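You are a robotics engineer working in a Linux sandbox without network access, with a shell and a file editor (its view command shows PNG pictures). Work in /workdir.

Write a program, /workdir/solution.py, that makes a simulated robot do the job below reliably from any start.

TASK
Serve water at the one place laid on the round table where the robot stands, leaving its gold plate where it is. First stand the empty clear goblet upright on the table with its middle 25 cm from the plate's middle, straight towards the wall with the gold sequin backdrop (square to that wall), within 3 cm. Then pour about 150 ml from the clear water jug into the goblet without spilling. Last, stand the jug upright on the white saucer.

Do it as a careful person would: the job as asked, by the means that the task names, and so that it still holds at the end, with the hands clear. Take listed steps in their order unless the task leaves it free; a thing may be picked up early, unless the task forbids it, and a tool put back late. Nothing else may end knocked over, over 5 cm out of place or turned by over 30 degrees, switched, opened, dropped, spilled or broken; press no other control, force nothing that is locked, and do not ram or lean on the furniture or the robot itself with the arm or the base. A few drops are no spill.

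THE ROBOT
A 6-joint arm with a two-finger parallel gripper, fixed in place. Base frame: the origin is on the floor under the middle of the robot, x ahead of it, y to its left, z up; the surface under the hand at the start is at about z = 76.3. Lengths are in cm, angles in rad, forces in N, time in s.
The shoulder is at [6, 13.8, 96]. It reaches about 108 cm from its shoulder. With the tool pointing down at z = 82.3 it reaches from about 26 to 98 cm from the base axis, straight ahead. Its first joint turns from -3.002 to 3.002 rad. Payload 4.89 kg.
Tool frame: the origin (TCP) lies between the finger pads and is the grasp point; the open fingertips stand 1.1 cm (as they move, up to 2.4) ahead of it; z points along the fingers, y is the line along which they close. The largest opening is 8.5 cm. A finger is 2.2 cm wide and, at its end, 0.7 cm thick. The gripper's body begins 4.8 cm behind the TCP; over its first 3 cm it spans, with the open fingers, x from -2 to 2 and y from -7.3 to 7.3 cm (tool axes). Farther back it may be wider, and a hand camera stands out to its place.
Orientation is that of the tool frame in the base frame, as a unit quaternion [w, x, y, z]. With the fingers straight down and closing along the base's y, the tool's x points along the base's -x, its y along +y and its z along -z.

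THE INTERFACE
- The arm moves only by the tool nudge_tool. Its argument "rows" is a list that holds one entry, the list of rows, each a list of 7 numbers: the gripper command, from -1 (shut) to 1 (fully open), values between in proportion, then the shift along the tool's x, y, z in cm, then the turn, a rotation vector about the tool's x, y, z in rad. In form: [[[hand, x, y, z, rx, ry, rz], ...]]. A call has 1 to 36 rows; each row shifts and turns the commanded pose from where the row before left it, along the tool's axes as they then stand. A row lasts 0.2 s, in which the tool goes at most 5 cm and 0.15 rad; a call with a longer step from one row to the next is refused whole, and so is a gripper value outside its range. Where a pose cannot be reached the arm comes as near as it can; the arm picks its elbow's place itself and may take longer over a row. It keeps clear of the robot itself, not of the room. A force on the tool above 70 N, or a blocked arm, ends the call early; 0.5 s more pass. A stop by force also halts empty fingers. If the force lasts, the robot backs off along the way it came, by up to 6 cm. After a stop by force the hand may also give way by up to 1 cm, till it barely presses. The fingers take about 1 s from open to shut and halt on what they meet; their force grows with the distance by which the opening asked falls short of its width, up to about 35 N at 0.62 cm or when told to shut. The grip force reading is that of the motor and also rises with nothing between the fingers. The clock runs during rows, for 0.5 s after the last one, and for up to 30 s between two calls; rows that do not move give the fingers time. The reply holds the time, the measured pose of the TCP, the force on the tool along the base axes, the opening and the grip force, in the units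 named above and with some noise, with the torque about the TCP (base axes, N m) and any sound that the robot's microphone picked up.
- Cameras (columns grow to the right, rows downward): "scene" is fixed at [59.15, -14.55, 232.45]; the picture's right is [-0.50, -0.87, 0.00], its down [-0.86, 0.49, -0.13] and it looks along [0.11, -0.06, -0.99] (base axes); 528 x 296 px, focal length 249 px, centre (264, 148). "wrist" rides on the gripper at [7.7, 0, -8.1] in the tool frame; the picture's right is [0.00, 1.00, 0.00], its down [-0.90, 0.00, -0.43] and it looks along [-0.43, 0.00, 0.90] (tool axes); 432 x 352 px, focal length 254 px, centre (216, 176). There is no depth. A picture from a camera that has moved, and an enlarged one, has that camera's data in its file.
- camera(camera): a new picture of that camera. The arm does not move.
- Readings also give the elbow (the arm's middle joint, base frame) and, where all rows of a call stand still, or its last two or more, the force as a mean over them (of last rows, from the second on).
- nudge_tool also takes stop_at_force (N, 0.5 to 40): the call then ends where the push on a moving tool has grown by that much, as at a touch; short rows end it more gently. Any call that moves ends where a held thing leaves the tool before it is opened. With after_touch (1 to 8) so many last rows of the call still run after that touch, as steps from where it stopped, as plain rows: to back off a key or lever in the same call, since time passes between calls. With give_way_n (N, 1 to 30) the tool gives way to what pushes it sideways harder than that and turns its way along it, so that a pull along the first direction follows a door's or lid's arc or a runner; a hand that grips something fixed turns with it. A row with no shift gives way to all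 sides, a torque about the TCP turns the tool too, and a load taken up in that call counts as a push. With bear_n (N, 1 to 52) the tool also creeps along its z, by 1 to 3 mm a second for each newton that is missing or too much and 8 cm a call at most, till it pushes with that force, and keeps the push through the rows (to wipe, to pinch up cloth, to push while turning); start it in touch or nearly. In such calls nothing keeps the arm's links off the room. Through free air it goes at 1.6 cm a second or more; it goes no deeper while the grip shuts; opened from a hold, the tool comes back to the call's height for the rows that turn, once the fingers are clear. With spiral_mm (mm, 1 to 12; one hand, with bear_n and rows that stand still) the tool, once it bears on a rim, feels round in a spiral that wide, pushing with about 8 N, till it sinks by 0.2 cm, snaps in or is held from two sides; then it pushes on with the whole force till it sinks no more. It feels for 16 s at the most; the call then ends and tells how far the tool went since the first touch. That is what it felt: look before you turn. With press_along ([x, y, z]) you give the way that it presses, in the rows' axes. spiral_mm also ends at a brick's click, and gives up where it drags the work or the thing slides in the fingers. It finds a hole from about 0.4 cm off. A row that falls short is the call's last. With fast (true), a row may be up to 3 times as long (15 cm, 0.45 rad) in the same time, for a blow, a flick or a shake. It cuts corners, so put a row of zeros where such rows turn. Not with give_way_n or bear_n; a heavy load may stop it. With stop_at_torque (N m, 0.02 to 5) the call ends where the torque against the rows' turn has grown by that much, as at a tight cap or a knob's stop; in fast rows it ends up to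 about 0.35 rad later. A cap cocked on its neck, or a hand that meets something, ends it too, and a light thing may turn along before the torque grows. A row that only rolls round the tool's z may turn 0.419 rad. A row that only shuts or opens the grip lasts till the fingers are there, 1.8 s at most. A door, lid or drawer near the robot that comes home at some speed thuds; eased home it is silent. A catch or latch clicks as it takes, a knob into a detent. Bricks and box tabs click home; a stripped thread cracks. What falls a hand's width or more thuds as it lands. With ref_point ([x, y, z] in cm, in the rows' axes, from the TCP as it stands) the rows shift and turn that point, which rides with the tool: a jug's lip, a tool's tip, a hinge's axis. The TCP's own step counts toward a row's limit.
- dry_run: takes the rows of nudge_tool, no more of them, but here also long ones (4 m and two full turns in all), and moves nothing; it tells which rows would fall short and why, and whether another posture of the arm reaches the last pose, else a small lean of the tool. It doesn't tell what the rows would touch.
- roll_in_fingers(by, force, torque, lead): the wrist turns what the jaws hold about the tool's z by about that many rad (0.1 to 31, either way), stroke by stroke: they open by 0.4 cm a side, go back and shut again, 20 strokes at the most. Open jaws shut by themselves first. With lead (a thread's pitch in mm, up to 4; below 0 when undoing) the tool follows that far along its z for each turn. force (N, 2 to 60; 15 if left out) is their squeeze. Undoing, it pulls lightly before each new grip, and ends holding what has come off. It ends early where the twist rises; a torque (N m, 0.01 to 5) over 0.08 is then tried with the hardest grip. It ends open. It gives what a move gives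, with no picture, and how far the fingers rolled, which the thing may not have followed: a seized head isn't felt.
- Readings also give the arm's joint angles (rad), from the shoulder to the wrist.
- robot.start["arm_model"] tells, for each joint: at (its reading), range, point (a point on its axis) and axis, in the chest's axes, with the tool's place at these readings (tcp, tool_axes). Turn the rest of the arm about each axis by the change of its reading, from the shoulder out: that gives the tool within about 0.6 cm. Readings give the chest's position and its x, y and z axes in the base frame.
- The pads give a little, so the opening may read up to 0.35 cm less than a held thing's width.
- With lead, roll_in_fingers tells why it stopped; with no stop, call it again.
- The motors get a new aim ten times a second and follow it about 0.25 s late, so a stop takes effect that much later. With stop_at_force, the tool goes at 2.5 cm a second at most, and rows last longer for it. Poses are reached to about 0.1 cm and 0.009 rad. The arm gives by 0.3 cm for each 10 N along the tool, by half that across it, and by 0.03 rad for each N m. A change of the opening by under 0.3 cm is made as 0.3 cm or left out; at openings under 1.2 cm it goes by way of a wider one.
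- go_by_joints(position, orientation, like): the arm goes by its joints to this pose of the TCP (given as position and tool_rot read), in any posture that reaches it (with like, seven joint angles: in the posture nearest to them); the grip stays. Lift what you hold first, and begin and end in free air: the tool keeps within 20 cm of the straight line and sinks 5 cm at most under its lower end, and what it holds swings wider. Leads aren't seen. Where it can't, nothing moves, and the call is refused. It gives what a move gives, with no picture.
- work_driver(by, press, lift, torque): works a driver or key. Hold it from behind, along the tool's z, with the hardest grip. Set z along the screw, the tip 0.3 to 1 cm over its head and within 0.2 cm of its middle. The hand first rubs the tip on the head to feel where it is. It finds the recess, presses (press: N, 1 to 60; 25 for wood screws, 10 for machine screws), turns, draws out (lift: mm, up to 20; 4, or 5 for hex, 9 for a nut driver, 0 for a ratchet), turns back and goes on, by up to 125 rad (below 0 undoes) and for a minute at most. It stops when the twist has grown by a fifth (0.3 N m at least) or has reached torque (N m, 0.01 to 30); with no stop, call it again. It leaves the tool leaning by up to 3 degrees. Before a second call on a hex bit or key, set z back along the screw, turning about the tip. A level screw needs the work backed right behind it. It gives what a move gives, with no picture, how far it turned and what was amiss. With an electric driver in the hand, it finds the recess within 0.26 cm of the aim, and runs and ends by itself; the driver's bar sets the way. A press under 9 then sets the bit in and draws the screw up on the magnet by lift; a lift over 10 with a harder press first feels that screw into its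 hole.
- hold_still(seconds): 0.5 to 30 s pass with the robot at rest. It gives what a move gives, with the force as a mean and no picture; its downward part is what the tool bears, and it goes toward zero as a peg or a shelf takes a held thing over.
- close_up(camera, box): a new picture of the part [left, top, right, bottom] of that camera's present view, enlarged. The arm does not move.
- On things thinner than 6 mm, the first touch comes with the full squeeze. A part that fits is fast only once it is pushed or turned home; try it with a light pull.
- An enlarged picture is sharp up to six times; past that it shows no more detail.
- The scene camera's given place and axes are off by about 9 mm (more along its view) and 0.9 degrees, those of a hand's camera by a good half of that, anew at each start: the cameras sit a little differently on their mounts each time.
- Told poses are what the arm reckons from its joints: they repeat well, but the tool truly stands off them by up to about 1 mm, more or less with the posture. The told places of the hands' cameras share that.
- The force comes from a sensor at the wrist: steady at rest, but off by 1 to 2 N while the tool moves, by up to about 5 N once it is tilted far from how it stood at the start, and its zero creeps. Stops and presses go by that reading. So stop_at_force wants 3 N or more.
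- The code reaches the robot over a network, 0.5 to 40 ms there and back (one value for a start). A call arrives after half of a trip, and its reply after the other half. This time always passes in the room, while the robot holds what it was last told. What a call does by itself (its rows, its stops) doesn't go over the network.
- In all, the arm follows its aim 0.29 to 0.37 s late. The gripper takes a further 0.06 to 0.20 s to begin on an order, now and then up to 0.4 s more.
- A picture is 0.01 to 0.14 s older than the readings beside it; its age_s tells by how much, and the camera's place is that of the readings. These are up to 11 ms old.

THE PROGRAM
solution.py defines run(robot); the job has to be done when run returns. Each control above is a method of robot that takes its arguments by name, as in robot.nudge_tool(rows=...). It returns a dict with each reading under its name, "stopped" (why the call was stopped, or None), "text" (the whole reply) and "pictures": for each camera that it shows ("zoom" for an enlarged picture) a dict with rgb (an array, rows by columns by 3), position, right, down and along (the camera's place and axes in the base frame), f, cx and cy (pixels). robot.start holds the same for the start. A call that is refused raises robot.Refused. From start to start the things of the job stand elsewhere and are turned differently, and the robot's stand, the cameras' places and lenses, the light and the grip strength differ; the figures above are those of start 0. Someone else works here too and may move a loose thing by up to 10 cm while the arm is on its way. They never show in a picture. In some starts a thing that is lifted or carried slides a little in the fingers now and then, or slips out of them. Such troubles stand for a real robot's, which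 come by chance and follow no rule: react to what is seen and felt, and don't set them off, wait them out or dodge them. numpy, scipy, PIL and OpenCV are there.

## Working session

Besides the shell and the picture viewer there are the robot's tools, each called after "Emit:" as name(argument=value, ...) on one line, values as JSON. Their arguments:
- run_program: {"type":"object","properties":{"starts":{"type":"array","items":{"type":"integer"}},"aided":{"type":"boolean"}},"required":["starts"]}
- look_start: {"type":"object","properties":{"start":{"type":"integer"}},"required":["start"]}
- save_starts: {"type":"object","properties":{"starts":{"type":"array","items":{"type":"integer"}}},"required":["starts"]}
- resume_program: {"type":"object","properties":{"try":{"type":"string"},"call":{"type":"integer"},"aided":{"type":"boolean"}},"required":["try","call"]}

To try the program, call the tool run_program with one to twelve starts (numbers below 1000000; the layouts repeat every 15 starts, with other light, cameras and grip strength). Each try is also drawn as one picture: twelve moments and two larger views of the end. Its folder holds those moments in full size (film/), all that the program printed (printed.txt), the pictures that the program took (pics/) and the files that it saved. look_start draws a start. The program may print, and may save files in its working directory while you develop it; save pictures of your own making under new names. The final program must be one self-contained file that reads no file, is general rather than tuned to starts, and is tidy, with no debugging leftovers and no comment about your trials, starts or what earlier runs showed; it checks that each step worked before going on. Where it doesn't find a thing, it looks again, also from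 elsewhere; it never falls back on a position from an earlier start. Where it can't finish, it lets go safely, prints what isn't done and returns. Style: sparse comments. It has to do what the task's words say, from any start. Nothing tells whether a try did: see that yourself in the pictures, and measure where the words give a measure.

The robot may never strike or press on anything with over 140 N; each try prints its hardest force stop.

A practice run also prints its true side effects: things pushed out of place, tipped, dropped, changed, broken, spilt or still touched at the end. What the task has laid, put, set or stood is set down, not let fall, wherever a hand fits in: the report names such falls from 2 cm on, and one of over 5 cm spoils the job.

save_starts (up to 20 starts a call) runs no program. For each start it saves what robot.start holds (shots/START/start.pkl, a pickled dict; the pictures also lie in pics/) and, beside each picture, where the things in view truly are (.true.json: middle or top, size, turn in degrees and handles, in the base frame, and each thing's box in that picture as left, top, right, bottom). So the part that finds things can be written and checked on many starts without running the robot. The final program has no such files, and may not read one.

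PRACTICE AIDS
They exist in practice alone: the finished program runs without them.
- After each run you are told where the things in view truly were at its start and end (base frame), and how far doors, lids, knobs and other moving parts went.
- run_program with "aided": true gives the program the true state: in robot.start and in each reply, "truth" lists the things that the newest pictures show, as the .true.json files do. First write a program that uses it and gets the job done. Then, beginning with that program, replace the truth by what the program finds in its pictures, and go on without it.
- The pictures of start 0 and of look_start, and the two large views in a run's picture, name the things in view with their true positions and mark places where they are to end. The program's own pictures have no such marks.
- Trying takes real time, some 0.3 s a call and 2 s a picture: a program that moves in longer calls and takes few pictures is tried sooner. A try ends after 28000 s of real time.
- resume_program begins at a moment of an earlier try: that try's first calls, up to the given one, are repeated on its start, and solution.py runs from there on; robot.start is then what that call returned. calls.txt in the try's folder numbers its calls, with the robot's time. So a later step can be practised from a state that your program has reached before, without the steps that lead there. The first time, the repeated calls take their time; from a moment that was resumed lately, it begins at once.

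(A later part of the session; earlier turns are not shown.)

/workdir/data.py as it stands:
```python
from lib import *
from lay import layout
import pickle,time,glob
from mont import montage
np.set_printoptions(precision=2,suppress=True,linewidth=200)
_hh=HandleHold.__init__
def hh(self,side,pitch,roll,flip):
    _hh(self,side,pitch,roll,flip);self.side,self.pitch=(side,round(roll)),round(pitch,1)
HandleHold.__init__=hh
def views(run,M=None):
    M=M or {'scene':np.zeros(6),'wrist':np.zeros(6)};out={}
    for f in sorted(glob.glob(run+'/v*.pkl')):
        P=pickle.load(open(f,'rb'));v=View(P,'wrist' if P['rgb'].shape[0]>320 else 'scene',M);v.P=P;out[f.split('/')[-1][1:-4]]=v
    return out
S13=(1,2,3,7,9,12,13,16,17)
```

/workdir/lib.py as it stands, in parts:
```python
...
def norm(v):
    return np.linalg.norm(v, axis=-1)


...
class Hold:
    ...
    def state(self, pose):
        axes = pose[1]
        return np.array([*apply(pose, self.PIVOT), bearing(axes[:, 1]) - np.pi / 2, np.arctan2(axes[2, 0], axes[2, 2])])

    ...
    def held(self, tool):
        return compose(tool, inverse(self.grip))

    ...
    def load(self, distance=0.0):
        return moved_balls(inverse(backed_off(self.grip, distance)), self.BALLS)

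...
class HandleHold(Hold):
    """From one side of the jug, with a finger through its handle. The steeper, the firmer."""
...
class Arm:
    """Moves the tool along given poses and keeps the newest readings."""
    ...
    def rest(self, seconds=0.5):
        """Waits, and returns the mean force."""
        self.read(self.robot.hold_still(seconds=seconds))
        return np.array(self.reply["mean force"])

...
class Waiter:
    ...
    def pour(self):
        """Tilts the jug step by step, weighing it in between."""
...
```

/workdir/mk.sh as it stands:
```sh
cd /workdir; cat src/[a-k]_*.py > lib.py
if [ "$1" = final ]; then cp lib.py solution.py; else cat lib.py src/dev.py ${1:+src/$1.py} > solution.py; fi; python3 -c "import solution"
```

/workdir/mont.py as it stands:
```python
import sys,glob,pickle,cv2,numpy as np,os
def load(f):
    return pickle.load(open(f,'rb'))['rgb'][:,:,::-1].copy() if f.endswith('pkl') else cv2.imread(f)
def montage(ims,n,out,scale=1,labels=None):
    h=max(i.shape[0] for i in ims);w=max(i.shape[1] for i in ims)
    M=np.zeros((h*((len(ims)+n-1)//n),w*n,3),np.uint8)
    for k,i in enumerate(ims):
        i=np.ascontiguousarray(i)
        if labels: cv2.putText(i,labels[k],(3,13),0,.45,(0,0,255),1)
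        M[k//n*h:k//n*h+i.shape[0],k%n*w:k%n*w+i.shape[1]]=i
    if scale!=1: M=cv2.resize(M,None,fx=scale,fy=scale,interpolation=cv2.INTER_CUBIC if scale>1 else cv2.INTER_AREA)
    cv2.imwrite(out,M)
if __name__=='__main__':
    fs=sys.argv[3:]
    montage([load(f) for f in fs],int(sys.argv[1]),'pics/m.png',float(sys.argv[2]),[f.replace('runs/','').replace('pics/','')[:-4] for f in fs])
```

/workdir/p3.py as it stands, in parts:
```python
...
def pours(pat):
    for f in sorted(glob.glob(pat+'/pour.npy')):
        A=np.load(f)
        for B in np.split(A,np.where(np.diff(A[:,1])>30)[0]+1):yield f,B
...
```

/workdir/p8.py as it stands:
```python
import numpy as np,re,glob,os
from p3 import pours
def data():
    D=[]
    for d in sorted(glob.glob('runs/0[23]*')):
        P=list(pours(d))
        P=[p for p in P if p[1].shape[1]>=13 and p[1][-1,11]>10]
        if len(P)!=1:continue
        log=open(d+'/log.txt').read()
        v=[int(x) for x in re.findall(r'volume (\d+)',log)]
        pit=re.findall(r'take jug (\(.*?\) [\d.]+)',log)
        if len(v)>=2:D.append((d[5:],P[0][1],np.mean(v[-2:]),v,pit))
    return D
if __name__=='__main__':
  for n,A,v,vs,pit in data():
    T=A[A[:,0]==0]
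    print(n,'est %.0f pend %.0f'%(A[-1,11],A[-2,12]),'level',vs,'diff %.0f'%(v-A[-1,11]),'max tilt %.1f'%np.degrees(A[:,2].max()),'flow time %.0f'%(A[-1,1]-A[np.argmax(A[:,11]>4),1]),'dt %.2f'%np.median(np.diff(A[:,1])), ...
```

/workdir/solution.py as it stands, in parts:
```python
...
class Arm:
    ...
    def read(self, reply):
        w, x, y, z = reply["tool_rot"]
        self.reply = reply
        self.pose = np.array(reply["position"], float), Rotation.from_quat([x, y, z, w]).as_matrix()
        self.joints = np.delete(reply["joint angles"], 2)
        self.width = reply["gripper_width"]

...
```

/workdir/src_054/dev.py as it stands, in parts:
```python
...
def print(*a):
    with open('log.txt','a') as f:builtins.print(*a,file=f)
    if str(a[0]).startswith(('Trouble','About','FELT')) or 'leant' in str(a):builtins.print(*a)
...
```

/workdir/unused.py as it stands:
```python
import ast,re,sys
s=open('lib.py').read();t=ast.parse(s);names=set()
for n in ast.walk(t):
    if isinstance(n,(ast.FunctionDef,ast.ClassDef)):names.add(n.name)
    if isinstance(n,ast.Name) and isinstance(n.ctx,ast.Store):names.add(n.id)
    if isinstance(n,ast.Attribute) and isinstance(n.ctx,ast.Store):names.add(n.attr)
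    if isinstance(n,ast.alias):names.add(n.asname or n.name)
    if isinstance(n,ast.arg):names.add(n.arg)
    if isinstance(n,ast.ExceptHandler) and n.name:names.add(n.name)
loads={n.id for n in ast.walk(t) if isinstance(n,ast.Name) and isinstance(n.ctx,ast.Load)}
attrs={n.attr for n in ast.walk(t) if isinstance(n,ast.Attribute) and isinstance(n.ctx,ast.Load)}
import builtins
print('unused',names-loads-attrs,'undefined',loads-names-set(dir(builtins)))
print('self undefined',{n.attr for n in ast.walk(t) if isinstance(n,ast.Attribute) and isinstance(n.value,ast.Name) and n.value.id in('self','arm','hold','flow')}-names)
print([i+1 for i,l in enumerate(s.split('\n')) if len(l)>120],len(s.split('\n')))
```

```bash
cd /workdir && sh mk.sh final && rm -rf src_058 && cp -r src src_058 && md5sum solution.py && python3 unused.py && awk 'length>120' solution.py | wc -l
```

```text
d9c5111d98396c371e5fecaeace21fc8  solution.py
unused {'_', 'run'} undefined set()
self undefined set()
[] 1579
0
```

Emit:
run_program(starts=[126,127,128,129,130,131,132,133,134,135,136,139])

```text
start 126: the program ran to its end; ended at 414 s after 337 calls; force stops 0; side effects: none; picture: runs/058_start126/film.png
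truly, at the start (base frame, cm): goblet middle [43.0, -72.0, 83.7], turned 180.0 degrees; front round table top [40.0, -100.0, 76.3], turned 180.0 degrees; water jug middle [69.5, -47.6, 86.8], turned 7.0 degrees; saucer top [50.4, -31.5, 76.9], turned -94.0 degrees; saucer middle [50.4, -31.5, 77.3], turned -94.0 degrees
truly, at the end (base frame, cm): goblet middle [22.6, -70.9, 83.7], turned 171.0 degrees; front round table top [40.0, -100.0, 76.3], turned 180.0 degrees; water jug middle [51.9, -29.4, 88.1], turned 49.0 degrees; saucer middle [50.2, -31.5, 77.3], turned -90.0 degrees
truly, parts that move: flat-topped stand chandelier turns from -35 (shut) to 35 (open) degrees: 0 at the start, 0 to 0 on the way, 0 at the end
About 149 ml served.

start 127: the program ran to its end; ended at 450 s after 356 calls; force stops 0; side effects: none; picture: runs/058_start127/film.png
truly, at the start (base frame, cm): goblet middle [43.0, -77.0, 83.7], turned 180.0 degrees; front round table top [40.0, -105.0, 76.3], turned 180.0 degrees; water jug middle [51.5, -52.7, 86.8], turned -24.0 degrees; saucer top [72.1, -46.0, 76.9], turned 86.0 degrees
truly, at the end (base frame, cm): goblet middle [22.4, -76.0, 83.7], turned 173.0 degrees; front round table top [40.0, -105.0, 76.3], turned 180.0 degrees; water jug middle [73.6, -44.3, 88.1], turned 44.0 degrees
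truly, parts that move: flat-topped stand chandelier turns from -35 (shut) to 35 (open) degrees: 0 at the start, 0 to 0 on the way, 0 at the end
Trouble: the jug is not to be seen in its place
About 137 ml served.

start 128: the program ran to its end; ended at 441 s after 333 calls; force stops 0; side effects: none; picture: runs/058_start128/film.png
truly, at the start (base frame, cm): goblet middle [77.8, -17.0, 83.7], turned -135.0 degrees; front round table top [95.5, -38.9, 76.3], turned -135.0 degrees; water jug middle [81.6, 3.3, 86.8], turned -45.0 degrees; saucer top [67.5, 21.6, 76.9], turned -128.0 degrees
truly, at the end (base frame, cm): goblet middle [61.6, -25.8, 83.7], turned -134.0 degrees; front round table top [95.5, -38.9, 76.3], turned -135.0 degrees; water jug middle [66.5, 19.5, 88.0], turned -115.0 degrees
truly, parts that move: flat-topped stand chandelier turns from -35 (shut) to 35 (open) degrees: 0 at the start, 0 to 0 on the way, 0 at the end
About 160 ml served.

start 129: the program ran to its end; ended at 369 s after 292 calls; force stops 0; side effects: none; picture: runs/058_start129/film.png
truly, at the start (base frame, cm): goblet middle [48.0, -77.0, 83.7], turned 180.0 degrees; front round table top [45.0, -105.0, 76.3], turned 180.0 degrees; water jug middle [65.0, -65.4, 86.8], turned -90.0 degrees; saucer top [66.6, -42.4, 76.9], turned -127.0 degrees
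truly, at the end (base frame, cm): goblet middle [37.7, -71.0, 83.7], turned -180.0 degrees; front round table top [45.0, -105.0, 76.3], turned 180.0 degrees; water jug middle [65.4, -44.5, 88.2], turned -113.0 degrees
truly, parts that move: flat-topped stand chandelier turns from -35 (shut) to 35 (open) degrees: 0 at the start, 0 to 0 on the way, 0 at the end
About 152 ml served.

start 130: the program ran to its end; ended at 391 s after 321 calls; force stops 0; side effects: none; picture: runs/058_start130/film.png
truly, at the start (base frame, cm): goblet middle [43.0, -72.0, 83.7], turned 180.0 degrees; front round table top [40.0, -100.0, 76.3], turned 180.0 degrees; water jug middle [60.0, -60.4, 86.8], turned -90.0 degrees; saucer top [63.4, -36.4, 76.9], turned 72.0 degrees
truly, at the end (base frame, cm): goblet middle [34.8, -68.2, 83.7], turned -179.0 degrees; front round table top [40.0, -100.0, 76.3], turned 180.0 degrees; water jug middle [62.4, -38.4, 88.1], turned -115.0 degrees
truly, parts that move: flat-topped stand chandelier turns from -35 (shut) to 35 (open) degrees: 0 at the start, 0 to 0 on the way, 0 at the end
About 146 ml served.

start 131: the program ran to its end; ended at 400 s after 315 calls; force stops 0; side effects: none; picture: runs/058_start131/film.png
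truly, at the start (base frame, cm): goblet middle [38.0, -77.0, 83.7], turned 180.0 degrees; front round table top [35.0, -105.0, 76.3], turned 180.0 degrees; water jug middle [60.0, -55.3, 86.8], turned 92.0 degrees; saucer top [44.7, -45.9, 76.9], turned 1.0 degrees; fork middle [-9.8, -61.4, 77.1], turned -33.0 degrees
truly, at the end (base frame, cm): goblet middle [18.1, -75.9, 83.7], turned 169.0 degrees; front round table top [35.0, -105.0, 76.3], turned 180.0 degrees; water jug middle [46.7, -45.2, 88.1], turned 20.0 degrees; fork middle [-9.8, -61.4, 77.1], turned -33.0 degrees
truly, parts that move: flat-topped stand chandelier turns from -35 (shut) to 35 (open) degrees: 0 at the start, 0 to 0 on the way, 0 at the end
About 145 ml served.

start 132: the program ran to its end; ended at 393 s after 299 calls; force stops 0; side effects: none; picture: runs/058_start132/film.png
truly, at the start (base frame, cm): goblet middle [77.8, -17.0, 83.7], turned -135.0 degrees; front round table top [95.5, -38.9, 76.3], turned -135.0 degrees; water jug middle [80.2, 17.8, 86.8], turned -33.0 degrees; saucer top [55.6, 14.5, 76.9], turned 123.0 degrees; fork middle [33.0, -39.7, 77.1], turned 12.0 degrees
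truly, at the end (base frame, cm): goblet middle [62.6, -30.2, 83.7], turned -135.0 degrees; front round table top [95.5, -38.9, 76.3], turned -135.0 degrees; water jug middle [54.1, 12.4, 88.1], turned -123.0 degrees; fork middle [33.0, -39.7, 77.1], turned 12.0 degrees
truly, parts that move: flat-topped stand chandelier turns from -35 (shut) to 35 (open) degrees: 0 at the start, 0 to 0 on the way, 0 at the end
About 161 ml served.

start 133: the program ran to its end; ended at 424 s after 331 calls; force stops 0; side effects: none; picture: runs/058_start133/film.png
truly, at the start (base frame, cm): goblet middle [77.8, -17.0, 83.7], turned -135.0 degrees; water jug middle [81.6, 3.2, 86.8], turned -45.0 degrees; saucer top [62.7, 19.4, 76.9], turned -58.0 degrees; saucer middle [62.7, 19.4, 77.3], turned -58.0 degrees
truly, at the end (base frame, cm): goblet middle [62.5, -30.3, 83.7], turned -138.0 degrees; water jug middle [61.4, 17.6, 88.1], turned -123.0 degrees; saucer top [62.8, 19.6, 76.9], turned -59.0 degrees; saucer middle [62.8, 19.6, 77.3], turned -59.0 degrees
truly, parts that move: flat-topped stand chandelier turns from -35 (shut) to 35 (open) degrees: 0 at the start, 0 to 0 on the way, 0 at the end
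About 198 ml served.

start 134: the program ran to its end; ended at 384 s after 307 calls; force stops 0; side effects: none; picture: runs/058_start134/film.png
truly, at the start (base frame, cm): goblet middle [48.0, -72.0, 83.7], turned 180.0 degrees; front round table top [45.0, -100.0, 76.3], turned 180.0 degrees; water jug middle [65.0, -60.4, 86.8], turned -90.0 degrees; saucer top [65.6, -36.9, 76.9], turned 91.0 degrees; charger plate middle [34.3, -42.2, 77.2], turned 180.0 degrees
truly, at the end (base frame, cm): goblet middle [34.5, -67.3, 83.7], turned 179.0 degrees; front round table top [45.0, -100.0, 76.3], turned 180.0 degrees; water jug middle [64.4, -38.9, 88.2], turned -113.0 degrees; charger plate middle [34.3, -42.2, 77.2], turned 180.0 degrees
truly, parts that move: flat-topped stand chandelier turns from -35 (shut) to 35 (open) degrees: 0 at the start, 0 to 0 on the way, 0 at the end
About 155 ml served.

start 135: the program ran to its end; ended at 384 s after 308 calls; force stops 0; side effects: none; picture: runs/058_start135/film.png
truly, at the start (base frame, cm): goblet middle [74.2, -20.5, 83.7], turned -135.0 degrees; front round table top [91.9, -42.4, 76.3], turned -135.0 degrees; water jug middle [78.1, -0.3, 86.8], turned -45.0 degrees; saucer top [54.9, 13.9, 76.9], turned 41.0 degrees
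truly, at the end (base frame, cm): goblet middle [58.8, -26.7, 83.7], turned -135.0 degrees; front round table top [91.9, -42.4, 76.3], turned -135.0 degrees; water jug middle [55.1, 11.7, 88.1], turned -76.0 degrees
truly, parts that move: flat-topped stand chandelier turns from -35 (shut) to 35 (open) degrees: 0 at the start, 0 to 0 on the way, 0 at the end
About 161 ml served.

start 136: the program ran to its end; ended at 390 s after 318 calls; force stops 0; side effects: none; picture: runs/058_start136/film.png
truly, at the start (base frame, cm): goblet middle [77.8, -17.0, 83.7], turned -135.0 degrees; front round table top [95.5, -38.9, 76.3], turned -135.0 degrees; water jug middle [81.2, 15.3, 86.8], turned 38.0 degrees; saucer top [58.0, 12.7, 76.9], turned -135.0 degrees
truly, at the end (base frame, cm): goblet middle [60.5, -26.6, 83.7], turned -136.0 degrees; water jug middle [58.6, 15.2, 88.1], turned 72.0 degrees
truly, parts that move: flat-topped stand chandelier turns from -35 (shut) to 35 (open) degrees: 0 at the start, 0 to 0 on the way, 0 at the end
About 146 ml served.

start 139: the program ran to its end; ended at 411 s after 324 calls; force stops 0; side effects: none; picture: runs/058_start139/film.png
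truly, at the start (base frame, cm): goblet middle [48.0, -77.0, 83.7], turned 180.0 degrees; front round table top [45.0, -105.0, 76.3], turned 180.0 degrees; water jug middle [76.1, -56.3, 86.8], turned 3.0 degrees; saucer top [55.8, -39.9, 76.9], turned 71.0 degrees; charger plate middle [27.5, -50.8, 77.2], turned -180.0 degrees; saucer middle [55.8, -39.9, 77.3], turned 71.0 degrees
truly, at the end (base frame, cm): goblet middle [27.7, -75.9, 83.7], turned 179.0 degrees; front round table top [45.0, -105.0, 76.3], turned 180.0 degrees; water jug middle [56.4, -37.7, 88.1], turned 72.0 degrees; charger plate middle [27.5, -50.8, 77.2], turned -180.0 degrees; saucer middle [55.7, -40.1, 77.3], turned 72.0 degrees
truly, parts that move: flat-topped stand chandelier turns from -35 (shut) to 35 (open) degrees: 0 at the start, 0 to 0 on the way, 0 at the end
About 145 ml served.
```

```bash
cd /workdir && ls runs/058_start133/pics/*.png | tail -5; ls runs/058_start132/pics/*.png | tail -3; python3 mont.py 2 1.5 $(ls runs/058_start133/pics/*wrist.png | tail -2) $(ls runs/058_start132/pics/*wrist.png | tail -2); awk '{printf "%s:%s:%s ", $1,$2,substr($4,1,2)}' runs/058_start133/calls.txt | cut -c800-4200
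```

```text
runs/058_start133/pics/358_zoom.png
runs/058_start133/pics/361_wrist.png
runs/058_start133/pics/362_zoom.png
runs/058_start133/pics/367_wrist.png
runs/058_start133/pics/370_wrist.png
runs/058_start132/pics/328_zoom.png
runs/058_start132/pics/333_wrist.png
runs/058_start132/pics/336_wrist.png
 74:122.3:nu 75:124.9:nu 76:126.0:ho 77:127.0:ho 78:127.0:cl 79:127.2:ca 80:127.3:cl 81:130.3:nu 82:131.3:ho 83:132.3:ho 84:132.4:cl 85:132.5:ca 86:132.6:cl 87:134.0:nu 88:135.0:ho 89:136.1:ho 90:136.1:cl 91:136.2:ca 92:136.3:cl 93:137.4:ho 94:138.4:ho 95:139.4:ho 96:140.4:ho 97:141.5:ho 98:142.5:ho 99:143.6:ho 100:144.8:nu 101:145.8:ho 102:146.8:ho 103:147.9:ho 104:148.9:ho 105:150.0:ho 106:151.0:ho 107:152.0:ho 108:153.3:nu 109:154.3:ho 110:155.3:ho 111:156.3:ho 112:157.4:ho 113:158.4:ho 114:159.4:ho 115:160.5:ho 116:161.9:nu 117:162.9:ho 118:163.9:ho 119:165.0:ho 120:166.0:ho 121:167.0:ho 122:168.1:ho 123:169.1:ho 124:170.3:nu 125:171.4:ho 126:172.4:ho 127:173.4:ho 128:174.4:ho 129:175.5:ho 130:176.5:ho 131:177.6:ho 132:178.8:nu 133:179.8:ho 134:180.8:ho 135:181.9:ho 136:182.9:ho 137:183.9:ho 138:185.0:ho 139:186.0:ho 140:187.0:ho 141:188.1:ho 142:188.1:cl 143:189.5:nu 144:190.5:ho 145:191.5:ho 146:192.6:ho 147:193.6:ho 148:194.6:ho 149:195.7:ho 150:196.7:ho 151:197.9:nu 152:199.0:ho 153:200.0:ho 154:201.0:ho 155:202.1:ho 156:203.1:ho 157:204.1:ho 158:205.2:ho 159:206.4:nu 160:207.4:ho 161:208.5:ho 162:209.5:ho 163:210.5:ho 164:211.6:ho 165:212.6:ho 166:213.6:ho 167:214.9:nu 168:215.9:ho 169:216.9:ho 170:218.0:ho 171:219.0:ho 172:220.0:ho 173:221.1:ho 174:222.1:ho 175:223.3:nu 176:224.3:ho 177:225.4:ho 178:226.4:ho 179:227.5:ho 180:228.5:ho 181:229.5:ho 182:230.6:ho 183:231.6:ho 184:232.6:ho 185:232.6:cl 186:234.0:nu 187:235.0:ho 188:236.1:ho 189:237.1:ho 190:238.1:ho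 191:239.2:ho 192:240.2:ho 193:241.2:ho 194:242.5:nu 195:243.5:ho 196:244.5:ho 197:245.5:ho 198:246.6:ho 199:247.6:ho 200:248.6:ho 201:249.7:ho 202:250.9:nu 203:251.9:ho 204:253.0:ho 205:254.0:ho 206:255.0:ho 207:256.1:ho 208:257.1:ho 209:258.1:ho 210:259.4:nu 211:260.4:ho 212:261.4:ho 213:262.5:ho 214:263.5:ho 215:264.5:ho 216:265.6:ho 217:266.6:ho 218:267.8:nu 219:268.9:ho 220:269.9:ho 221:270.9:ho 222:271.9:ho 223:273.0:ho 224:274.0:ho 225:275.1:ho 226:276.1:ho 227:277.1:ho 228:277.1:cl 229:278.5:nu 230:279.5:ho 231:280.6:ho 232:281.6:ho 233:282.6:ho 234:283.7:ho 235:284.7:ho 236:285.7:ho 237:286.8:ho 238:288.0:nu 239:289.0:ho 240:290.1:ho 241:291.1:ho 242:292.1:ho 243:293.2:ho 244:294.2:ho 245:295.2:ho 246:296.3:ho 247:297.5:nu 248:298.5:ho 249:299.6:ho 250:300.6:ho 251:301.6:ho 252:302.7:ho 253:303.7:ho 254:304.7:ho 255:305.8:ho 256:307.0:nu 257:308.0:ho 258:309.1:ho 259:310.1:ho 260:311.1:ho 261:312.2:ho 262:313.2:ho 263:314.2:ho 264:315.3:ho 265:316.5:nu 266:317.5:ho 267:318.6:ho 268:319.6:ho 269:320.6:ho 270:321.7:ho 271:322.7:ho 272:323.7:ho 273:324.8:ho 274:326.0:nu 275:327.0:ho 276:328.1:ho 277:329.5:nu 278:331.0:ho 279:332.0:ho 280:333.1:ho 281:335.3:nu 282:336.3:ho 283:337.4:ho 284:339.6:nu 285:340.6:ho 286:341.6:ho 287:343.9:nu 288:344.9:ho 289:345.9:ho 290:346.0:cl 291:354.3:nu 292:355.3:ho 293:356.3:ho 294:356.4:cl 295:356.5:ca 296:356.6:cl 297:356.8:ca 298:356.9:cl 299:361.3:nu 300:362.4:ho 301:363.4:ho 302:363.4:cl 303:363.6:ca 304:363.6:cl 305:371.5:nu 306:372.7:nu 307:373.7:ho 308:375.2:nu 309:377.2:nu 310:379.7:nu 311:387.5:nu 312:388.5:ho 313:388.6:ca 314:388.6:cl 315:392.9:nu 316:393.9:ho 317:394.0:ca 318:394.0:cl 319:397.7:nu 320:398.7:ho 321:398.8:ca 322:398.8:cl 323:407.7:nu 324:410.2:nu 325:411.2:ho 326:411.2:ca 327:414.1:nu 328:415.1:ho 329:415.2:ca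 330:423.0:nu 331:424.0:ho 
```

View /workdir/pics/m.png

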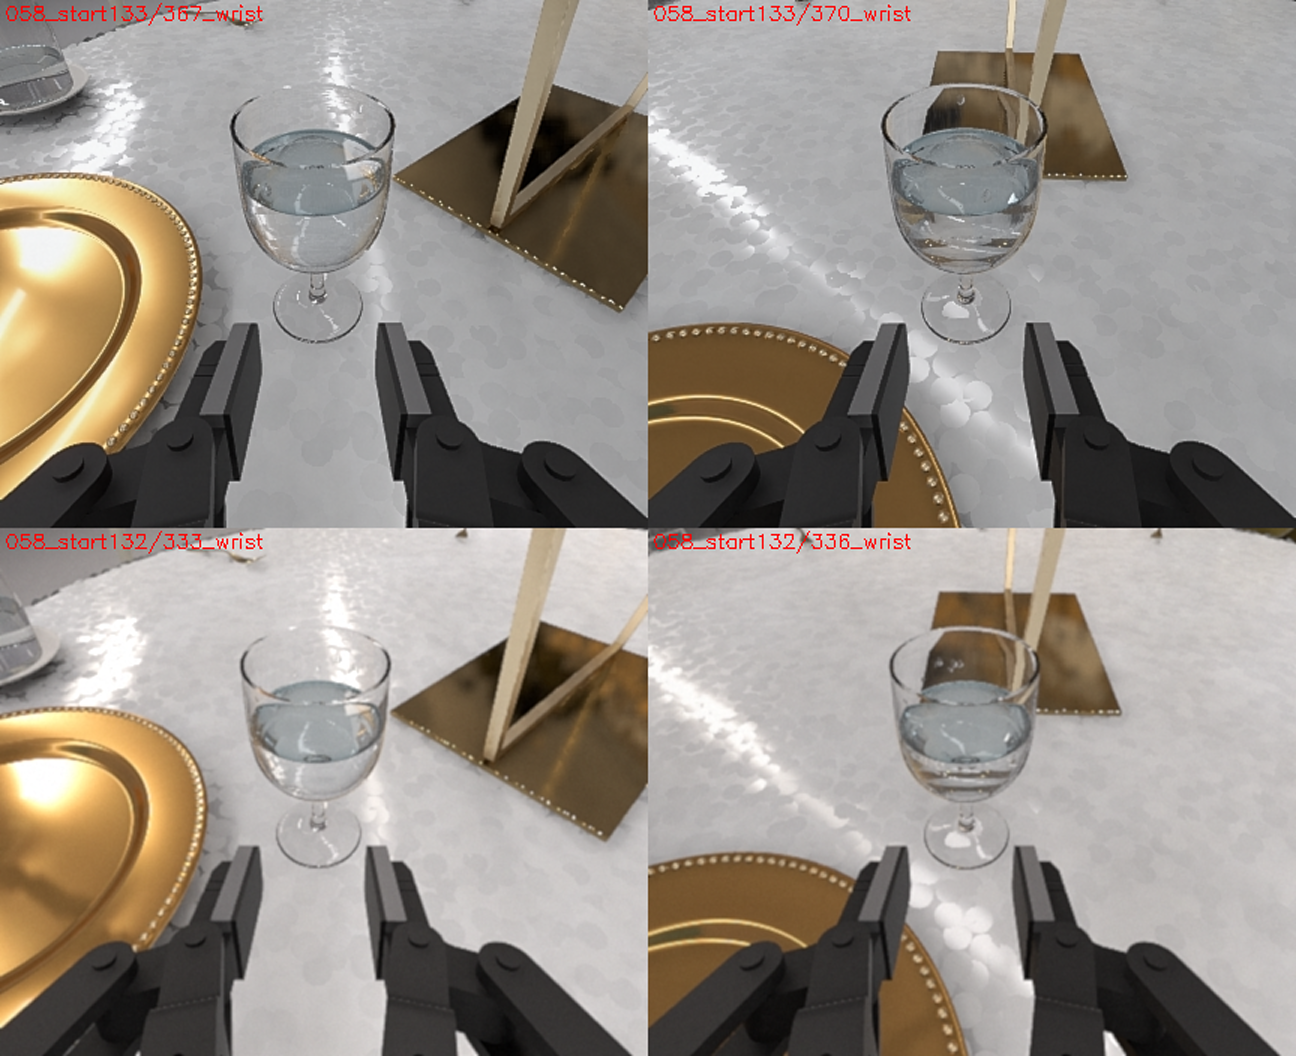

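```bash
cd /workdir && cp solution.py solution_058.bak && sh mk.sh && ls *.py | tr '\n' ' '; grep -l "pour.npy" *.py; ls runs/*/pour.npy | wc -l
```

```text
chk.py data.py ed.py f1.py f2.py f3.py f4.py f5.py h3.py h4.py h5.py h6.py h7.py k0.py k1.py k10.py k11.py k2.py k3.py k4.py k5.py k6.py k7.py k8.py k9.py l1.py l2.py l3.py l4.py lay.py lib.py lib_053.py lib_old.py libold.py mont.py p1.py p10.py p11.py p12.py p2.py p3.py p4.py p5.py p6.py p7.py p8.py p9.py rect.py s1.py s10.py s11.py s12.py s13.py s14.py s15.py s16.py s2.py s3.py s4.py s5.py s6.py s7.py s8.py s9.py solution.py summ.py t.py t10.py t11.py t12.py t124.py t125.py t13.py t2.py t3.py t4.py t5.py t6.py t7.py t8.py t9.py unused.py w1.py w2.py w3.py w4.py w5.py w6.py w7.py w8.py w9.py l2.py
l3.py
p1.py
p2.py
p3.py
p5.py
p6.py
s6.py
s7.py
s8.py
solution.py
w1.py
149
```

Emit:
run_program(starts=[133], aided=true)

```text
start 133: the program ran to its end; ended at 416 s after 321 calls; force stops 0; side effects: none; picture: runs/059_start133/film.png
truly, at the start (base frame, cm): goblet middle [77.8, -17.0, 83.7], turned -135.0 degrees; water jug middle [81.6, 3.2, 86.8], turned -45.0 degrees; saucer top [62.7, 19.4, 76.9], turned -58.0 degrees; saucer middle [62.7, 19.4, 77.3], turned -58.0 degrees
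truly, at the end (base frame, cm): goblet middle [62.6, -30.3, 83.7], turned -135.0 degrees; water jug middle [61.3, 17.8, 88.1], turned -120.0 degrees; saucer top [62.8, 19.8, 76.9], turned -59.0 degrees; saucer middle [62.8, 19.8, 77.3], turned -59.0 degrees
truly, parts that move: flat-topped stand chandelier turns from -35 (shut) to 35 (open) degrees: 0 at the start, 0 to 0 on the way, 0 at the end
FELT -0.11 call 77 tilt 0.76
About 137 ml served.
```

```bash
cd /workdir && cat l3.py; echo ------; cat l4.py; echo -----; cat l2.py; echo ----; cat p6.py; grep -n "watch_load\|pour\|take\|SLID\|FELT" runs/059_start133/log.txt | cut -c1-200
```

```text
from data import *
import sys
def vol(view, base):
    def contrast(volume):
        level, radius = (np.interp(volume, BOWL_VOLUMES, table) for table in (BOWL_LEVELS, BOWL_RADII))
        rings = view.sample(blue, base + [ring(share * radius, level) for share in np.linspace(0.75, 1.25, 6)])
        return np.nan_to_num(rings[:3].mean() - rings[3:].mean())
    def sharp(volume):
        level, radius = (np.interp(volume, BOWL_VOLUMES, table) for table in (BOWL_LEVELS, BOWL_RADII))
        rings = view.sample(blue, base + [ring(share * radius, level) for share in np.linspace(0.88, 1.12, 6)])
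        return np.nan_to_num(rings[:3].mean() - rings[3:].mean())
    blue = np.clip(-view.warmth, 0, 0.04)
    return [max(range(BOWL_VOLUMES[0], BOWL_VOLUMES[-1], 1), key=k) for k in(contrast,sharp)]
for r in sorted(glob.glob(sys.argv[1])):
    out=[]
    for f in sorted(glob.glob(r+'/v*water*.pkl')):
        P=pickle.load(open(f,'rb'));v=View(P,'wrist',P['mounts']);g=P['things']['goblet']
        x,(s,)=fit_outlines([v],'goblet',lambda x:(x,np.eye(3)),over(g),np.full(3,.3))
        out.append(f'{vol(v,over(g))} {vol(v,x)} {x-over(g)} {s.support((x,np.eye(3))):.1f} |')
    if out:print(r[5:],np.load(r+'/pour.npy')[-1,11].round(),*out)
------
from data import *
import sys,os
from PIL import Image
fs=[]
for d in sys.argv[1:]:
  for f in sorted(glob.glob(d+'/v*water_in_goblet*pkl'))[:2]:
    P=pickle.load(open(f,'rb'));v=View(P,'wrist',P['mounts']);g=P['things']['goblet'];vol=goblet_volume(v,g)
    c=v.project(over(g,9)).astype(int);S=3;x0,y0=max(c[0]-65,0),max(c[1]-95,0)
    im=cv2.resize(P['rgb'][y0:y0+185,x0:x0+130],None,fx=S,fy=S,interpolation=cv2.INTER_CUBIC)
    def draw(pts,col):
        for u in v.project(over(g)+pts):cv2.circle(im,tuple(np.rint((u-[x0,y0]+.5)*S-.5).astype(int)),1,col,-1)
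    draw(ring(3.63,14.75,16),(255,0,0));draw(ring(3.25,.15,16),(255,0,0));draw(ring(3.6,11,16),(0,160,0))
    fs.append(f'/tmp/{d[-2:]}_{len(fs)}_{vol}.png');Image.fromarray(im).save(fs[-1])
print(P['truth'].get('goblet'))
os.system(f'python3 mont.py 4 1 '+' '.join(fs))
-----
from data import *
import sys
for f in sorted(glob.glob(sys.argv[1]+'/v*level.pkl')+glob.glob(sys.argv[1]+'/v*water*.pkl')):
    P=pickle.load(open(f,'rb'));v=View(P,'wrist',P['mounts']);print(f,goblet_volume(v,P['things']['goblet']))
for f in sorted(glob.glob(sys.argv[1]+'/pour.npy')):
    A=np.load(f);F=Flow(A[0,1],.8);o=[]
    for r in A:
        F.weighed(r[1],-r[6]) if r[0] else (o.append(round(F.poured())),F.tilted(r[1],r[2]))
    print(f,o)
----
import numpy as np,sys,re
from p3 import pours
np.set_printoptions(precision=2,suppress=True,linewidth=200)
for f,A in [p for a in sys.argv[1:] for p in pours(a)]:
    if A.shape[1]<13 or len(A)<40:continue
    d1=[];d2=[]
    for i in range(len(A)-3):
        if A[i,0]==0 and A[i+1:i+4,0].all() and A[i,2]<A[:,2].max()-.13:
            F=102*A[i+1:i+4,4:7];d1+=[F[1]-F[0],F[2]-F[1]];d2+=[F[2]-F[0]]
    v=re.findall(r'volume (\w+)',open(f.replace('pour.npy','log.txt')).read())
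    print(f[5:-9],len(d2),1.48*np.median(np.abs(d1),0),np.std(d1,0),np.std(d2,0),np.mean(d2,0),'est %.0f'%A[-1,11],v)
12:[40 t=56] watch_load goblet w 7.89 F [-0.54, -0.23, 0.69] slide [0. 0. 0.] [0. 0.] tilt 0.2 roll 0.3 ERR [-0.11  0.03  0.06] tilt 0 0 yaw 122
13:[40 t=56] take goblet   -1 7.89
15:[43 t=62] watch_load goblet w 7.89 F [-0.91, 0.24, 1.74] slide [0. 0. 0.] [0. 0.] tilt 0.2 roll 0.2 ERR [-0.12  0.06  0.04] tilt 0 0 yaw 122
24:!!SLID jug [ 0.28 -0.04  0.29] call 70 w 1.45 tilt 42
26:[73 t=114] watch_load jug w 1.45 F [-0.44, -0.39, -11.34] slide [ 0.13 -0.07  0.15] [0.2 1.4] tilt 41.5 roll 0.2 ERR [-0.22  0.14 -0.03] tilt 42 42 yaw 0
27:[73 t=114] take jug (1, 3) 0.6 1 1.45
29:FELT -0.11 call 77 tilt 0.76
30:[78 t=127] watch_load jug w 1.45 F [-0.72, -0.24, -9.18] slide [ 0.26 -0.11  0.41] [0.7 0.4] tilt 43.7 roll -0.5 ERR [ 0.17  0.19 -0.12] tilt 44 45 yaw 1
33:[84 t=133] watch_load jug w 1.45 F [-0.2, -0.44, -9.46] slide [ 0.3  -0.16  0.34] [0.2 1.1] tilt 46.5 roll 0.5 ERR [ 0.12  0.05 -0.21] tilt 46 47 yaw 0
37:[90 t=137] watch_load jug w 1.45 F [-0.26, -0.13, -9.11] slide [ 0.31 -0.17  0.36] [0.4 1.1] tilt 45.7 roll 0.3 ERR [ 0.08  0.04 -0.22] tilt 46 46 yaw 0
44:[142 t=188] watch_load jug w 1.45 F [-0.29, 0.21, -9.11] slide [ 0.34 -0.18  0.28] [-0.1  1.2] tilt 54.2 roll 0.2 ERR [ 0.07  0.03 -0.28] tilt 54 55 yaw -1
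50:[185 t=233] watch_load jug w 1.45 F [-0.62, 0.08, -9.43] slide [ 0.33 -0.17  0.2 ] [-0.1  1.3] tilt 63.1 roll 0.2 ERR [-0.02  0.02 -0.25] tilt 63 63 yaw 0
56:[228 t=278] watch_load jug w 1.45 F [-0.47, -0.02, -9.66] slide [ 0.53 -0.22  0.18] [-1.  -0.1] tilt 70.1 roll -0.5 ERR [ 0.04  0.06 -0.08] tilt 70 70 yaw -2
66:[280 t=336] watch_load jug w 1.45 F [-0.5, 0.15, -7.83] slide [ 0.53 -0.22  0.29] [-0.8 -0.2] tilt 45.8 roll -0.0 ERR [ 0.14  0.04 -0.12] tilt 46 46 yaw 0
67:[280 t=336] pour served 152 max tilt 78.2
69:[284 t=346] watch_load jug w 1.45 F [-0.6, -0.49, -7.59] slide [ 0.51 -0.21  0.23] [-0.9  0. ] tilt 41.4 roll -0.6 ERR [ 0.09  0.07 -0.05] tilt 41 42 yaw 0
74:[292 t=353] watch_load jug w 1.45 F [-0.92, -0.48, -7.83] slide [ 0.42 -0.17  0.17] [-0.8  0.3] tilt 40.3 roll -0.3 ERR [0.04 0.21 0.  ] tilt 40 41 yaw 0
76:!!SLID jug [ 0.42  0.08 -0.35] call 295 w 1.49 tilt 5
```

```bash
cd /workdir && cat p3.py | head -30; cat > q1.py <<'E'
import numpy as np,glob,re,sys
from lib import *
np.set_printoptions(precision=0,suppress=True,linewidth=220)
A=np.load(sys.argv[1]+'/pour.npy')
i0=np.where(A[:,0]==0)[0]
for a,b in zip([-1,*i0],[*i0,len(A)]):
    B=A[a+1:b]
    if len(B):print('t%.0f tilt %.3f'%(B[0,1],B[0,2]),'Fz',102*B[:,6]-102*A[0,6],'Ty',(100*norm(B[:,7:9])*10).round(), 'est %.0f+%.0f'%(B[-1,11],B[-1,12]))
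E
python3 q1.py runs/059_start133; cat p12.py | head -60
```

```text
import numpy as np,glob,sys,cv2
def pours(pat):
    for f in sorted(glob.glob(pat+'/pour.npy')):
        A=np.load(f)
        for B in np.split(A,np.where(np.diff(A[:,1])>30)[0]+1):yield f,B
if __name__=='__main__':
  P=[p for a in sys.argv[1:] for p in pours(a)];H=230;M=np.full((H*len(P),1400,3),255,np.uint8)
  for k,(f,A) in enumerate(P):
    t=A[:,1]-A[-1,1];F=A[:,6]-np.median(A[:,6])
    for i in range(len(A)):
        x=int(1390+t[i]*10)
        cv2.circle(M,(x,int(H*k+170-F[i]*80)),2,(0,0,0) if A[i,0] else (0,0,255),-1)
        cv2.circle(M,(x,int(H*k+220-(np.degrees(A[i,2])-45)*6)),1,(255,0,0),-1)
        cv2.circle(M,(x,int(H*k+170-A[i,11]/102*80)),1,(0,160,0),-1)
    cv2.putText(M,f+' max %.1f'%np.degrees(A[:,2].max()),(5,H*k+15),0,.5,(0,0,0))
  cv2.imwrite('pics/m.png',M)
t138 tilt 0.779 Fz [ 0. -1.  1. -3.  1.  1. -1.] Ty [547. 551. 539. 546. 557. 549. 538.] est 0+0
t146 tilt 0.810 Fz [-75. -72. -74. -73. -76. -75. -75.] Ty [509. 484. 498. 498. 487. 493. 490.] est 0+0
t155 tilt 0.837 Fz [-47. -47. -45. -44. -45. -44. -42.] Ty [495. 500. 504. 475. 514. 471. 479.] est 0+0
t163 tilt 0.869 Fz [-12. -10. -11. -10. -11.  -8. -10.] Ty [480. 460. 480. 481. 481. 463. 490.] est 0+0
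t172 tilt 0.895 Fz [-23. -22. -23. -26. -24. -24. -24.] Ty [420. 400. 420. 401. 391. 420. 410.] est 0+0
t180 tilt 0.924 Fz [-5. -2. -4. -2. -2. -1. -3.] Ty [423. 421. 410. 421. 444. 401. 433.] est 0+0
t191 tilt 0.958 Fz [-41. -40. -41. -42. -41. -42. -40.] Ty [372. 370. 361. 352. 361. 360. 383.] est 0+0
t200 tilt 0.988 Fz [-60. -63. -63. -60. -61. -59. -58.] Ty [314. 293. 294. 322. 318. 304. 314.] est 0+0
t208 tilt 1.017 Fz [35. 33. 33. 32. 30. 33. 29.] Ty [434. 412. 430. 430. 425. 407. 412.] est 0+0
t217 tilt 1.045 Fz [11. 14. 14. 14. 14. 14. 14.] Ty [376. 389. 376. 421. 394. 394. 380.] est 0+0
t225 tilt 1.078 Fz [-35. -34. -35. -34. -34. -32. -32.] Ty [324. 328. 338. 333. 331. 338. 338.] est 0+0
t236 tilt 1.107 Fz [46. 46. 43. 42. 42. 41. 41.] Ty [426. 461. 468. 434. 460. 461. 447.] est 0+0
t244 tilt 1.135 Fz [-49. -49. -49. -49. -49. -49. -53.] Ty [262. 262. 269. 284. 262. 256. 264.] est 0+0
t253 tilt 1.162 Fz [-74. -75. -75. -75. -73. -72. -71.] Ty [234. 262. 236. 241. 269. 269. 248.] est 0+0
t261 tilt 1.197 Fz [-14. -15. -13. -14. -14. -13. -11.] Ty [330. 372. 355. 338. 347. 347. 369.] est 0+0
t270 tilt 1.225 Fz [-52. -53. -52. -50. -49. -49. -52.] Ty [282. 358. 304. 326. 326. 322. 309.] est 0+0
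t280 tilt 1.257 Fz [14. 12. 10. 12. 12. 10. 12.] Ty [412. 448. 430. 434. 430. 420. 407.] est 0+0
t289 tilt 1.288 Fz [-5. -1.  5.  6.  9.  8. 10.  8.] Ty [416. 412. 416. 431. 425. 425. 403. 394.] est 21+2
t298 tilt 1.322 Fz [-2. 10. 15. 26. 28. 33. 34. 36.] Ty [383. 383. 361. 408. 403. 386. 386. 403.] est 75+6
t308 tilt 1.350 Fz [ 99. 118. 127. 137. 140. 143. 142. 145.] Ty [535. 512. 557. 522. 554. 551. 522. 551.] est 128+5
t318 tilt 1.367 Fz [112. 119.] Ty [473. 475.] est 145+20
import numpy as np,inspect,lib,sys
from p8 import data
from multiprocessing import Pool
D=data();src=inspect.getsource(lib.Flow)
def replay(c):
    G,tau,subs=c;s=src.replace('30000','8000')
    for a,b in subs:assert a in s;s=s.replace(a,b)
    ns=dict(vars(lib),ML_PER_RAD=G,DRAIN_TIME=tau);exec(s,ns);R=[]
    for n,A,v,_,_ in D:
        f=ns['Flow'](A[0,1]-1)
        for k,a in enumerate(A[:-1]):
            if a[0]:f.weighed(a[1],a[4:7])
            else:f.tilted(a[1],a[2]-A[k-1,2] if k else 0)
        R.append(v-f.poured())
    R=np.array(R);return '%s mean %.1f sd %.1f'%(c,R.mean(),R.std())+str(np.sort(R)[[0,1,2,-3,-2,-1]].round())
g=lambda x:('normal(1, 0.1,','normal(1, %s,'%x)
t=lambda x:('0.4 * RANDOM','%s * RANDOM'%x)
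if __name__=='__main__':
  with Pool() as p:
    for r in p.imap(replay,[(1720,3.4,[]),(1630,3.5,[]),(1630,3.5,[g(.05)]),(1630,3.5,[g(.05),t(.15)]),(1630,3.5,[g(.03),t(.05)]),(1630,3.2,[g(.05),t(.15)]),(1630,3.9,[g(.05),t(.15)]),(1630,3.5,[g(.05),t(.15),('jolt - 6','jolt - 12')])]):print(r,flush=True)
```

```bash
cd /workdir && cat lib.py > solution.py && cat >> solution.py <<'E'

def run(robot):
    np.set_printoptions(precision=3,suppress=True,linewidth=200)
    a=Arm(robot);h=HandleHold(1,.6,np.pi,1)
    print(a.reply['time'],h.state(h.held(a.pose)),a.width)
    R=[]
    for _ in range(8):
        f=a.rest();R.append([a.reply['time'],*102*f,*a.reply['ft_torque'],a.width])
    R=np.array(R);np.save('probe.npy',R);print(R[:,1:4].T.round())
    raise SystemExit("probe only")
E
```

```text
(no output)
```

Emit:
resume_program(try="058_start133", call=247)

```text
start 133: the program crashed; ended at 306 s after 8 calls; force stops 0; side effects: jug tipped; jug is still touched; picture: runs/060_start133/film.png
truly, at the start (base frame, cm): goblet middle [77.8, -17.0, 83.7], turned -135.0 degrees; water jug middle [81.6, 3.2, 86.8], turned -45.0 degrees; saucer top [62.7, 19.4, 76.9], turned -58.0 degrees; saucer middle [62.7, 19.4, 77.3], turned -58.0 degrees
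truly, at the end (base frame, cm): goblet middle [62.5, -30.3, 83.7], turned -138.0 degrees; water jug middle [54.5, -41.0, 99.2], turned -119.0 degrees; saucer top [62.7, 19.4, 76.9], turned -58.0 degrees; flat-topped centrepiece stand middle [93.3, -38.6, 133.3], turned -97.0 degrees; charger plate middle [44.8, -12.9, 77.2], turned -135.0 degrees; flat-topped stand chandelier middle [93.0, -41.2, 127.1], turned to 0.0 degrees (shut -35.0, open 35.0)
truly, parts that move: flat-topped stand chandelier turns from -35 (shut) to 35 (open) degrees: 0 at the start, 0 to 0 on the way, 0 at the end
297.5 [ 61.932 -30.521  93.613  -2.104   1.315] 1.45
[[ -61.  -73.  -94.  -91.  -97.  -78.  -65.  -58.]
 [ -26.   22.   69.   43.   55.   20.   10.    6.]
 [-829. -815. -814. -808. -822. -820. -830. -834.]]
probe only
```

Emit:
resume_program(try="058_start133", call=256)

```text
start 133: the program crashed; ended at 315 s after 8 calls; force stops 0; side effects: jug tipped; jug is still touched; picture: runs/061_start133/film.png
truly, at the start (base frame, cm): goblet middle [77.8, -17.0, 83.7], turned -135.0 degrees; water jug middle [81.6, 3.2, 86.8], turned -45.0 degrees; saucer top [62.7, 19.4, 76.9], turned -58.0 degrees; saucer middle [62.7, 19.4, 77.3], turned -58.0 degrees
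truly, at the end (base frame, cm): goblet middle [62.5, -30.3, 83.7], turned -138.0 degrees; water jug middle [54.5, -40.9, 99.5], turned -116.0 degrees; saucer top [62.7, 19.4, 76.9], turned -58.0 degrees; flat-topped centrepiece stand middle [93.3, -38.6, 133.3], turned -97.0 degrees; flat-topped stand chandelier middle [93.0, -41.2, 127.1], turned to 0.0 degrees (shut -35.0, open 35.0); charger plate middle [44.8, -12.9, 77.2], turned -135.0 degrees
truly, parts that move: flat-topped stand chandelier turns from -35 (shut) to 35 (open) degrees: 0 at the start, 0 to 0 on the way, 0 at the end
307.0 [ 61.908 -30.555  93.52   -2.103   1.349] 1.45
[[ -53.  -56.  -83.  -37.  -51.  -68.  -62.  -45.]
 [   4.   18.   38.   57.   80.   60.   40.   21.]
 [-817. -804. -815. -775. -770. -763. -745. -742.]]
probe only
```

Emit:
resume_program(try="058_start133", call=265)

```text
start 133: the program crashed; ended at 325 s after 8 calls; force stops 0; side effects: jug tipped; jug is still touched; picture: runs/062_start133/film.png
truly, at the start (base frame, cm): goblet middle [77.8, -17.0, 83.7], turned -135.0 degrees; water jug middle [81.6, 3.2, 86.8], turned -45.0 degrees; saucer top [62.7, 19.4, 76.9], turned -58.0 degrees; saucer middle [62.7, 19.4, 77.3], turned -58.0 degrees
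truly, at the end (base frame, cm): goblet middle [62.5, -30.3, 83.7], turned -138.0 degrees; water jug middle [54.5, -40.7, 99.9], turned -113.0 degrees; saucer top [62.7, 19.4, 76.9], turned -58.0 degrees; flat-topped centrepiece stand middle [93.3, -38.6, 133.3], turned -97.0 degrees; flat-topped stand chandelier middle [93.0, -41.2, 127.1], turned to 0.0 degrees (shut -35.0, open 35.0); charger plate middle [44.8, -12.9, 77.2], turned -135.0 degrees
truly, parts that move: flat-topped stand chandelier turns from -35 (shut) to 35 (open) degrees: 0 at the start, 0 to 0 on the way, 0 at the end
316.5 [ 61.851 -30.561  93.52   -2.1     1.379] 1.45
[[ -46.  -45.  -47.  -40.  -34.  -17.   10.  -15.]
 [  -9.  -34.    0.  -15.   34.   47.   20.   10.]
 [-763. -723. -757. -742. -717. -737. -746. -744.]]
probe only
```

```bash
cd /workdir && cp solution_058.bak solution.py && cat p8.py | head -30; cat > q2.py <<'E'
import numpy as np,glob,re,sys
from p3 import pours
np.set_printoptions(precision=0,suppress=True,linewidth=220)
n=0;Z=[];J=[]
for f,A in [p for a in ('runs/0[2-5]*',) for p in pours(a)]:
    if A.shape[1]<13 or len(A)<20:continue
    n+=1
    i0=np.where(A[:,0]==0)[0];jit=[];z=[]
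    for a,b in zip([-1,*i0],[*i0,len(A)]):
        B=A[a+1:b]
        if len(B)>3:
            jit.append(np.median(np.linalg.norm(np.diff(102*B[:,4:6],axis=0),axis=1)))
            if B[-1,11]<2:z.append(102*B[:,6].mean())
    if not jit:continue
    Z.append(np.array(z));J+=jit
    log=open(f.replace('pour.npy','log.txt')).read()
    if max(jit)>7:print(f[5:-9],np.array(jit),'w',A[-1,10],re.findall(r'take jug (\(.*?\) \S+)',log),'est %.0f'%A[-1,11],re.findall(r'water_in_goblet (\S+)',log))
print(n,np.percentile(J,[50,90,97,99]).round(1).tolist())
for k in(1,2,3,5,8,12):
    d=np.concatenate([z[k:]-z[:-k] for z in Z if len(z)>k]);print(k,len(d),d.mean().round(1),d.std().round(1))
E
python3 q2.py
```

```text
import numpy as np,re,glob,os
from p3 import pours
def data():
    D=[]
    for d in sorted(glob.glob('runs/0[23]*')):
        P=list(pours(d))
        P=[p for p in P if p[1].shape[1]>=13 and p[1][-1,11]>10]
        if len(P)!=1:continue
        log=open(d+'/log.txt').read()
        v=[int(x) for x in re.findall(r'volume (\d+)',log)]
        pit=re.findall(r'take jug (\(.*?\) [\d.]+)',log)
        if len(v)>=2:D.append((d[5:],P[0][1],np.mean(v[-2:]),v,pit))
    return D
if __name__=='__main__':
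  for n,A,v,vs,pit in data():
    T=A[A[:,0]==0]
    print(n,'est %.0f pend %.0f'%(A[-1,11],A[-2,12]),'level',vs,'diff %.0f'%(v-A[-1,11]),'max tilt %.1f'%np.degrees(A[:,2].max()),'flow time %.0f'%(A[-1,1]-A[np.argmax(A[:,11]>4),1]),'dt %.2f'%np.median(np.diff(A[:,1])),pit)
029_start0 [10.  3.  2.  7.  4.  3.  3.  2.  3.  2.  2.  4.  3.  2.] w 1.43 ['(1, 0) 0.6', '(1, 3) 0.7999999999999999'] est 157 ['86.0', '148.0']
036_start4 [2. 3. 3. 2. 3. 8. 3. 3. 5. 5. 4. 3. 3. 2. 3. 3. 3. 2. 3.] w 1.44 ['(-1, 0) 0.6', '(-1, 3) 0.6', '(-1, 0) 0.8'] est 152 ['159.0']
036_start8 [ 2.  2.  3.  4.  2.  2.  2.  1.  3.  3.  4.  3.  2.  2.  3.  3.  2.  8. 16.  2.] w 1.43 ['(1, 3) 0.6', '(1, 0) 0.8', '(1, 0) 0.8'] est 157 ['177.0']
046_start11 [3. 5. 3. 4. 2. 4. 7. 3. 3. 4. 4. 2. 4. 1. 3. 3. 3. 5. 2. 2.] w 1.4 ['(-1, 3) 0.8'] est 152 ['136.0']
047_start90 [ 3.  2.  3.  3.  1.  4.  4.  2.  3.  5. 27. 25. 10.  3.  4.  2.  2.  2.] w 1.45 ['(1, 0) 0.6'] est 153 ['155.0']
049_start0 [9. 4. 3. 4. 4. 4. 3. 4. 4. 4. 3. 2. 2. 2. 3. 2. 4. 2.] w 1.43 ['(1, 0) 0.6', '(1, 3) 0.8', '(1, 3) 0.8'] est 151 ['154.0']
051_start13 [ 3.  2.  3. 23.  3.  5. 12.  3.  5.  2.  4.  4.  3.  2.  4.  3.  4.  4.  4.  2.  4.] w 1.44 ['(1, 3) 0.6'] est 151 ['145.0']
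051_start21 [ 3.  3.  4.  1.  3. 12.  3.  2.  2. 11.  5.  3.  4.  4.  2.  4.  6.  5.  3.  5.  3.] w 1.44 ['(-1, 0) 0.6'] est 153 ['None']
052_start8 [ 2.  2.  3.  2.  3.  2.  3.  3.  2.  2.  2.  3.  3.  2.  2. 16. 12. 17. 38.] w 1.43 ['(1, 0) 0.6', '(1, 3) 0.8', '(1, 0) 0.8', '(1, 0) 0.8'] est 151 ['113.0', '162.0']
052_start9 [ 2.  3.  3.  3.  2.  2.  3.  3.  3.  3. 26.  3.  3.  2.  3.  2.  3.  3.  2.  3.  2.  3.] w 1.44 ['(1, 0) 0.6'] est 150 ['141.0']
157 [2.8, 4.0, 4.9, 6.1]
1 1720 -0.8 36.2
2 1607 0.1 36.6
3 1494 0.6 38.5
5 1268 1.5 41.7
8 929 3.9 47.1
12 478 3.8 53.7
```

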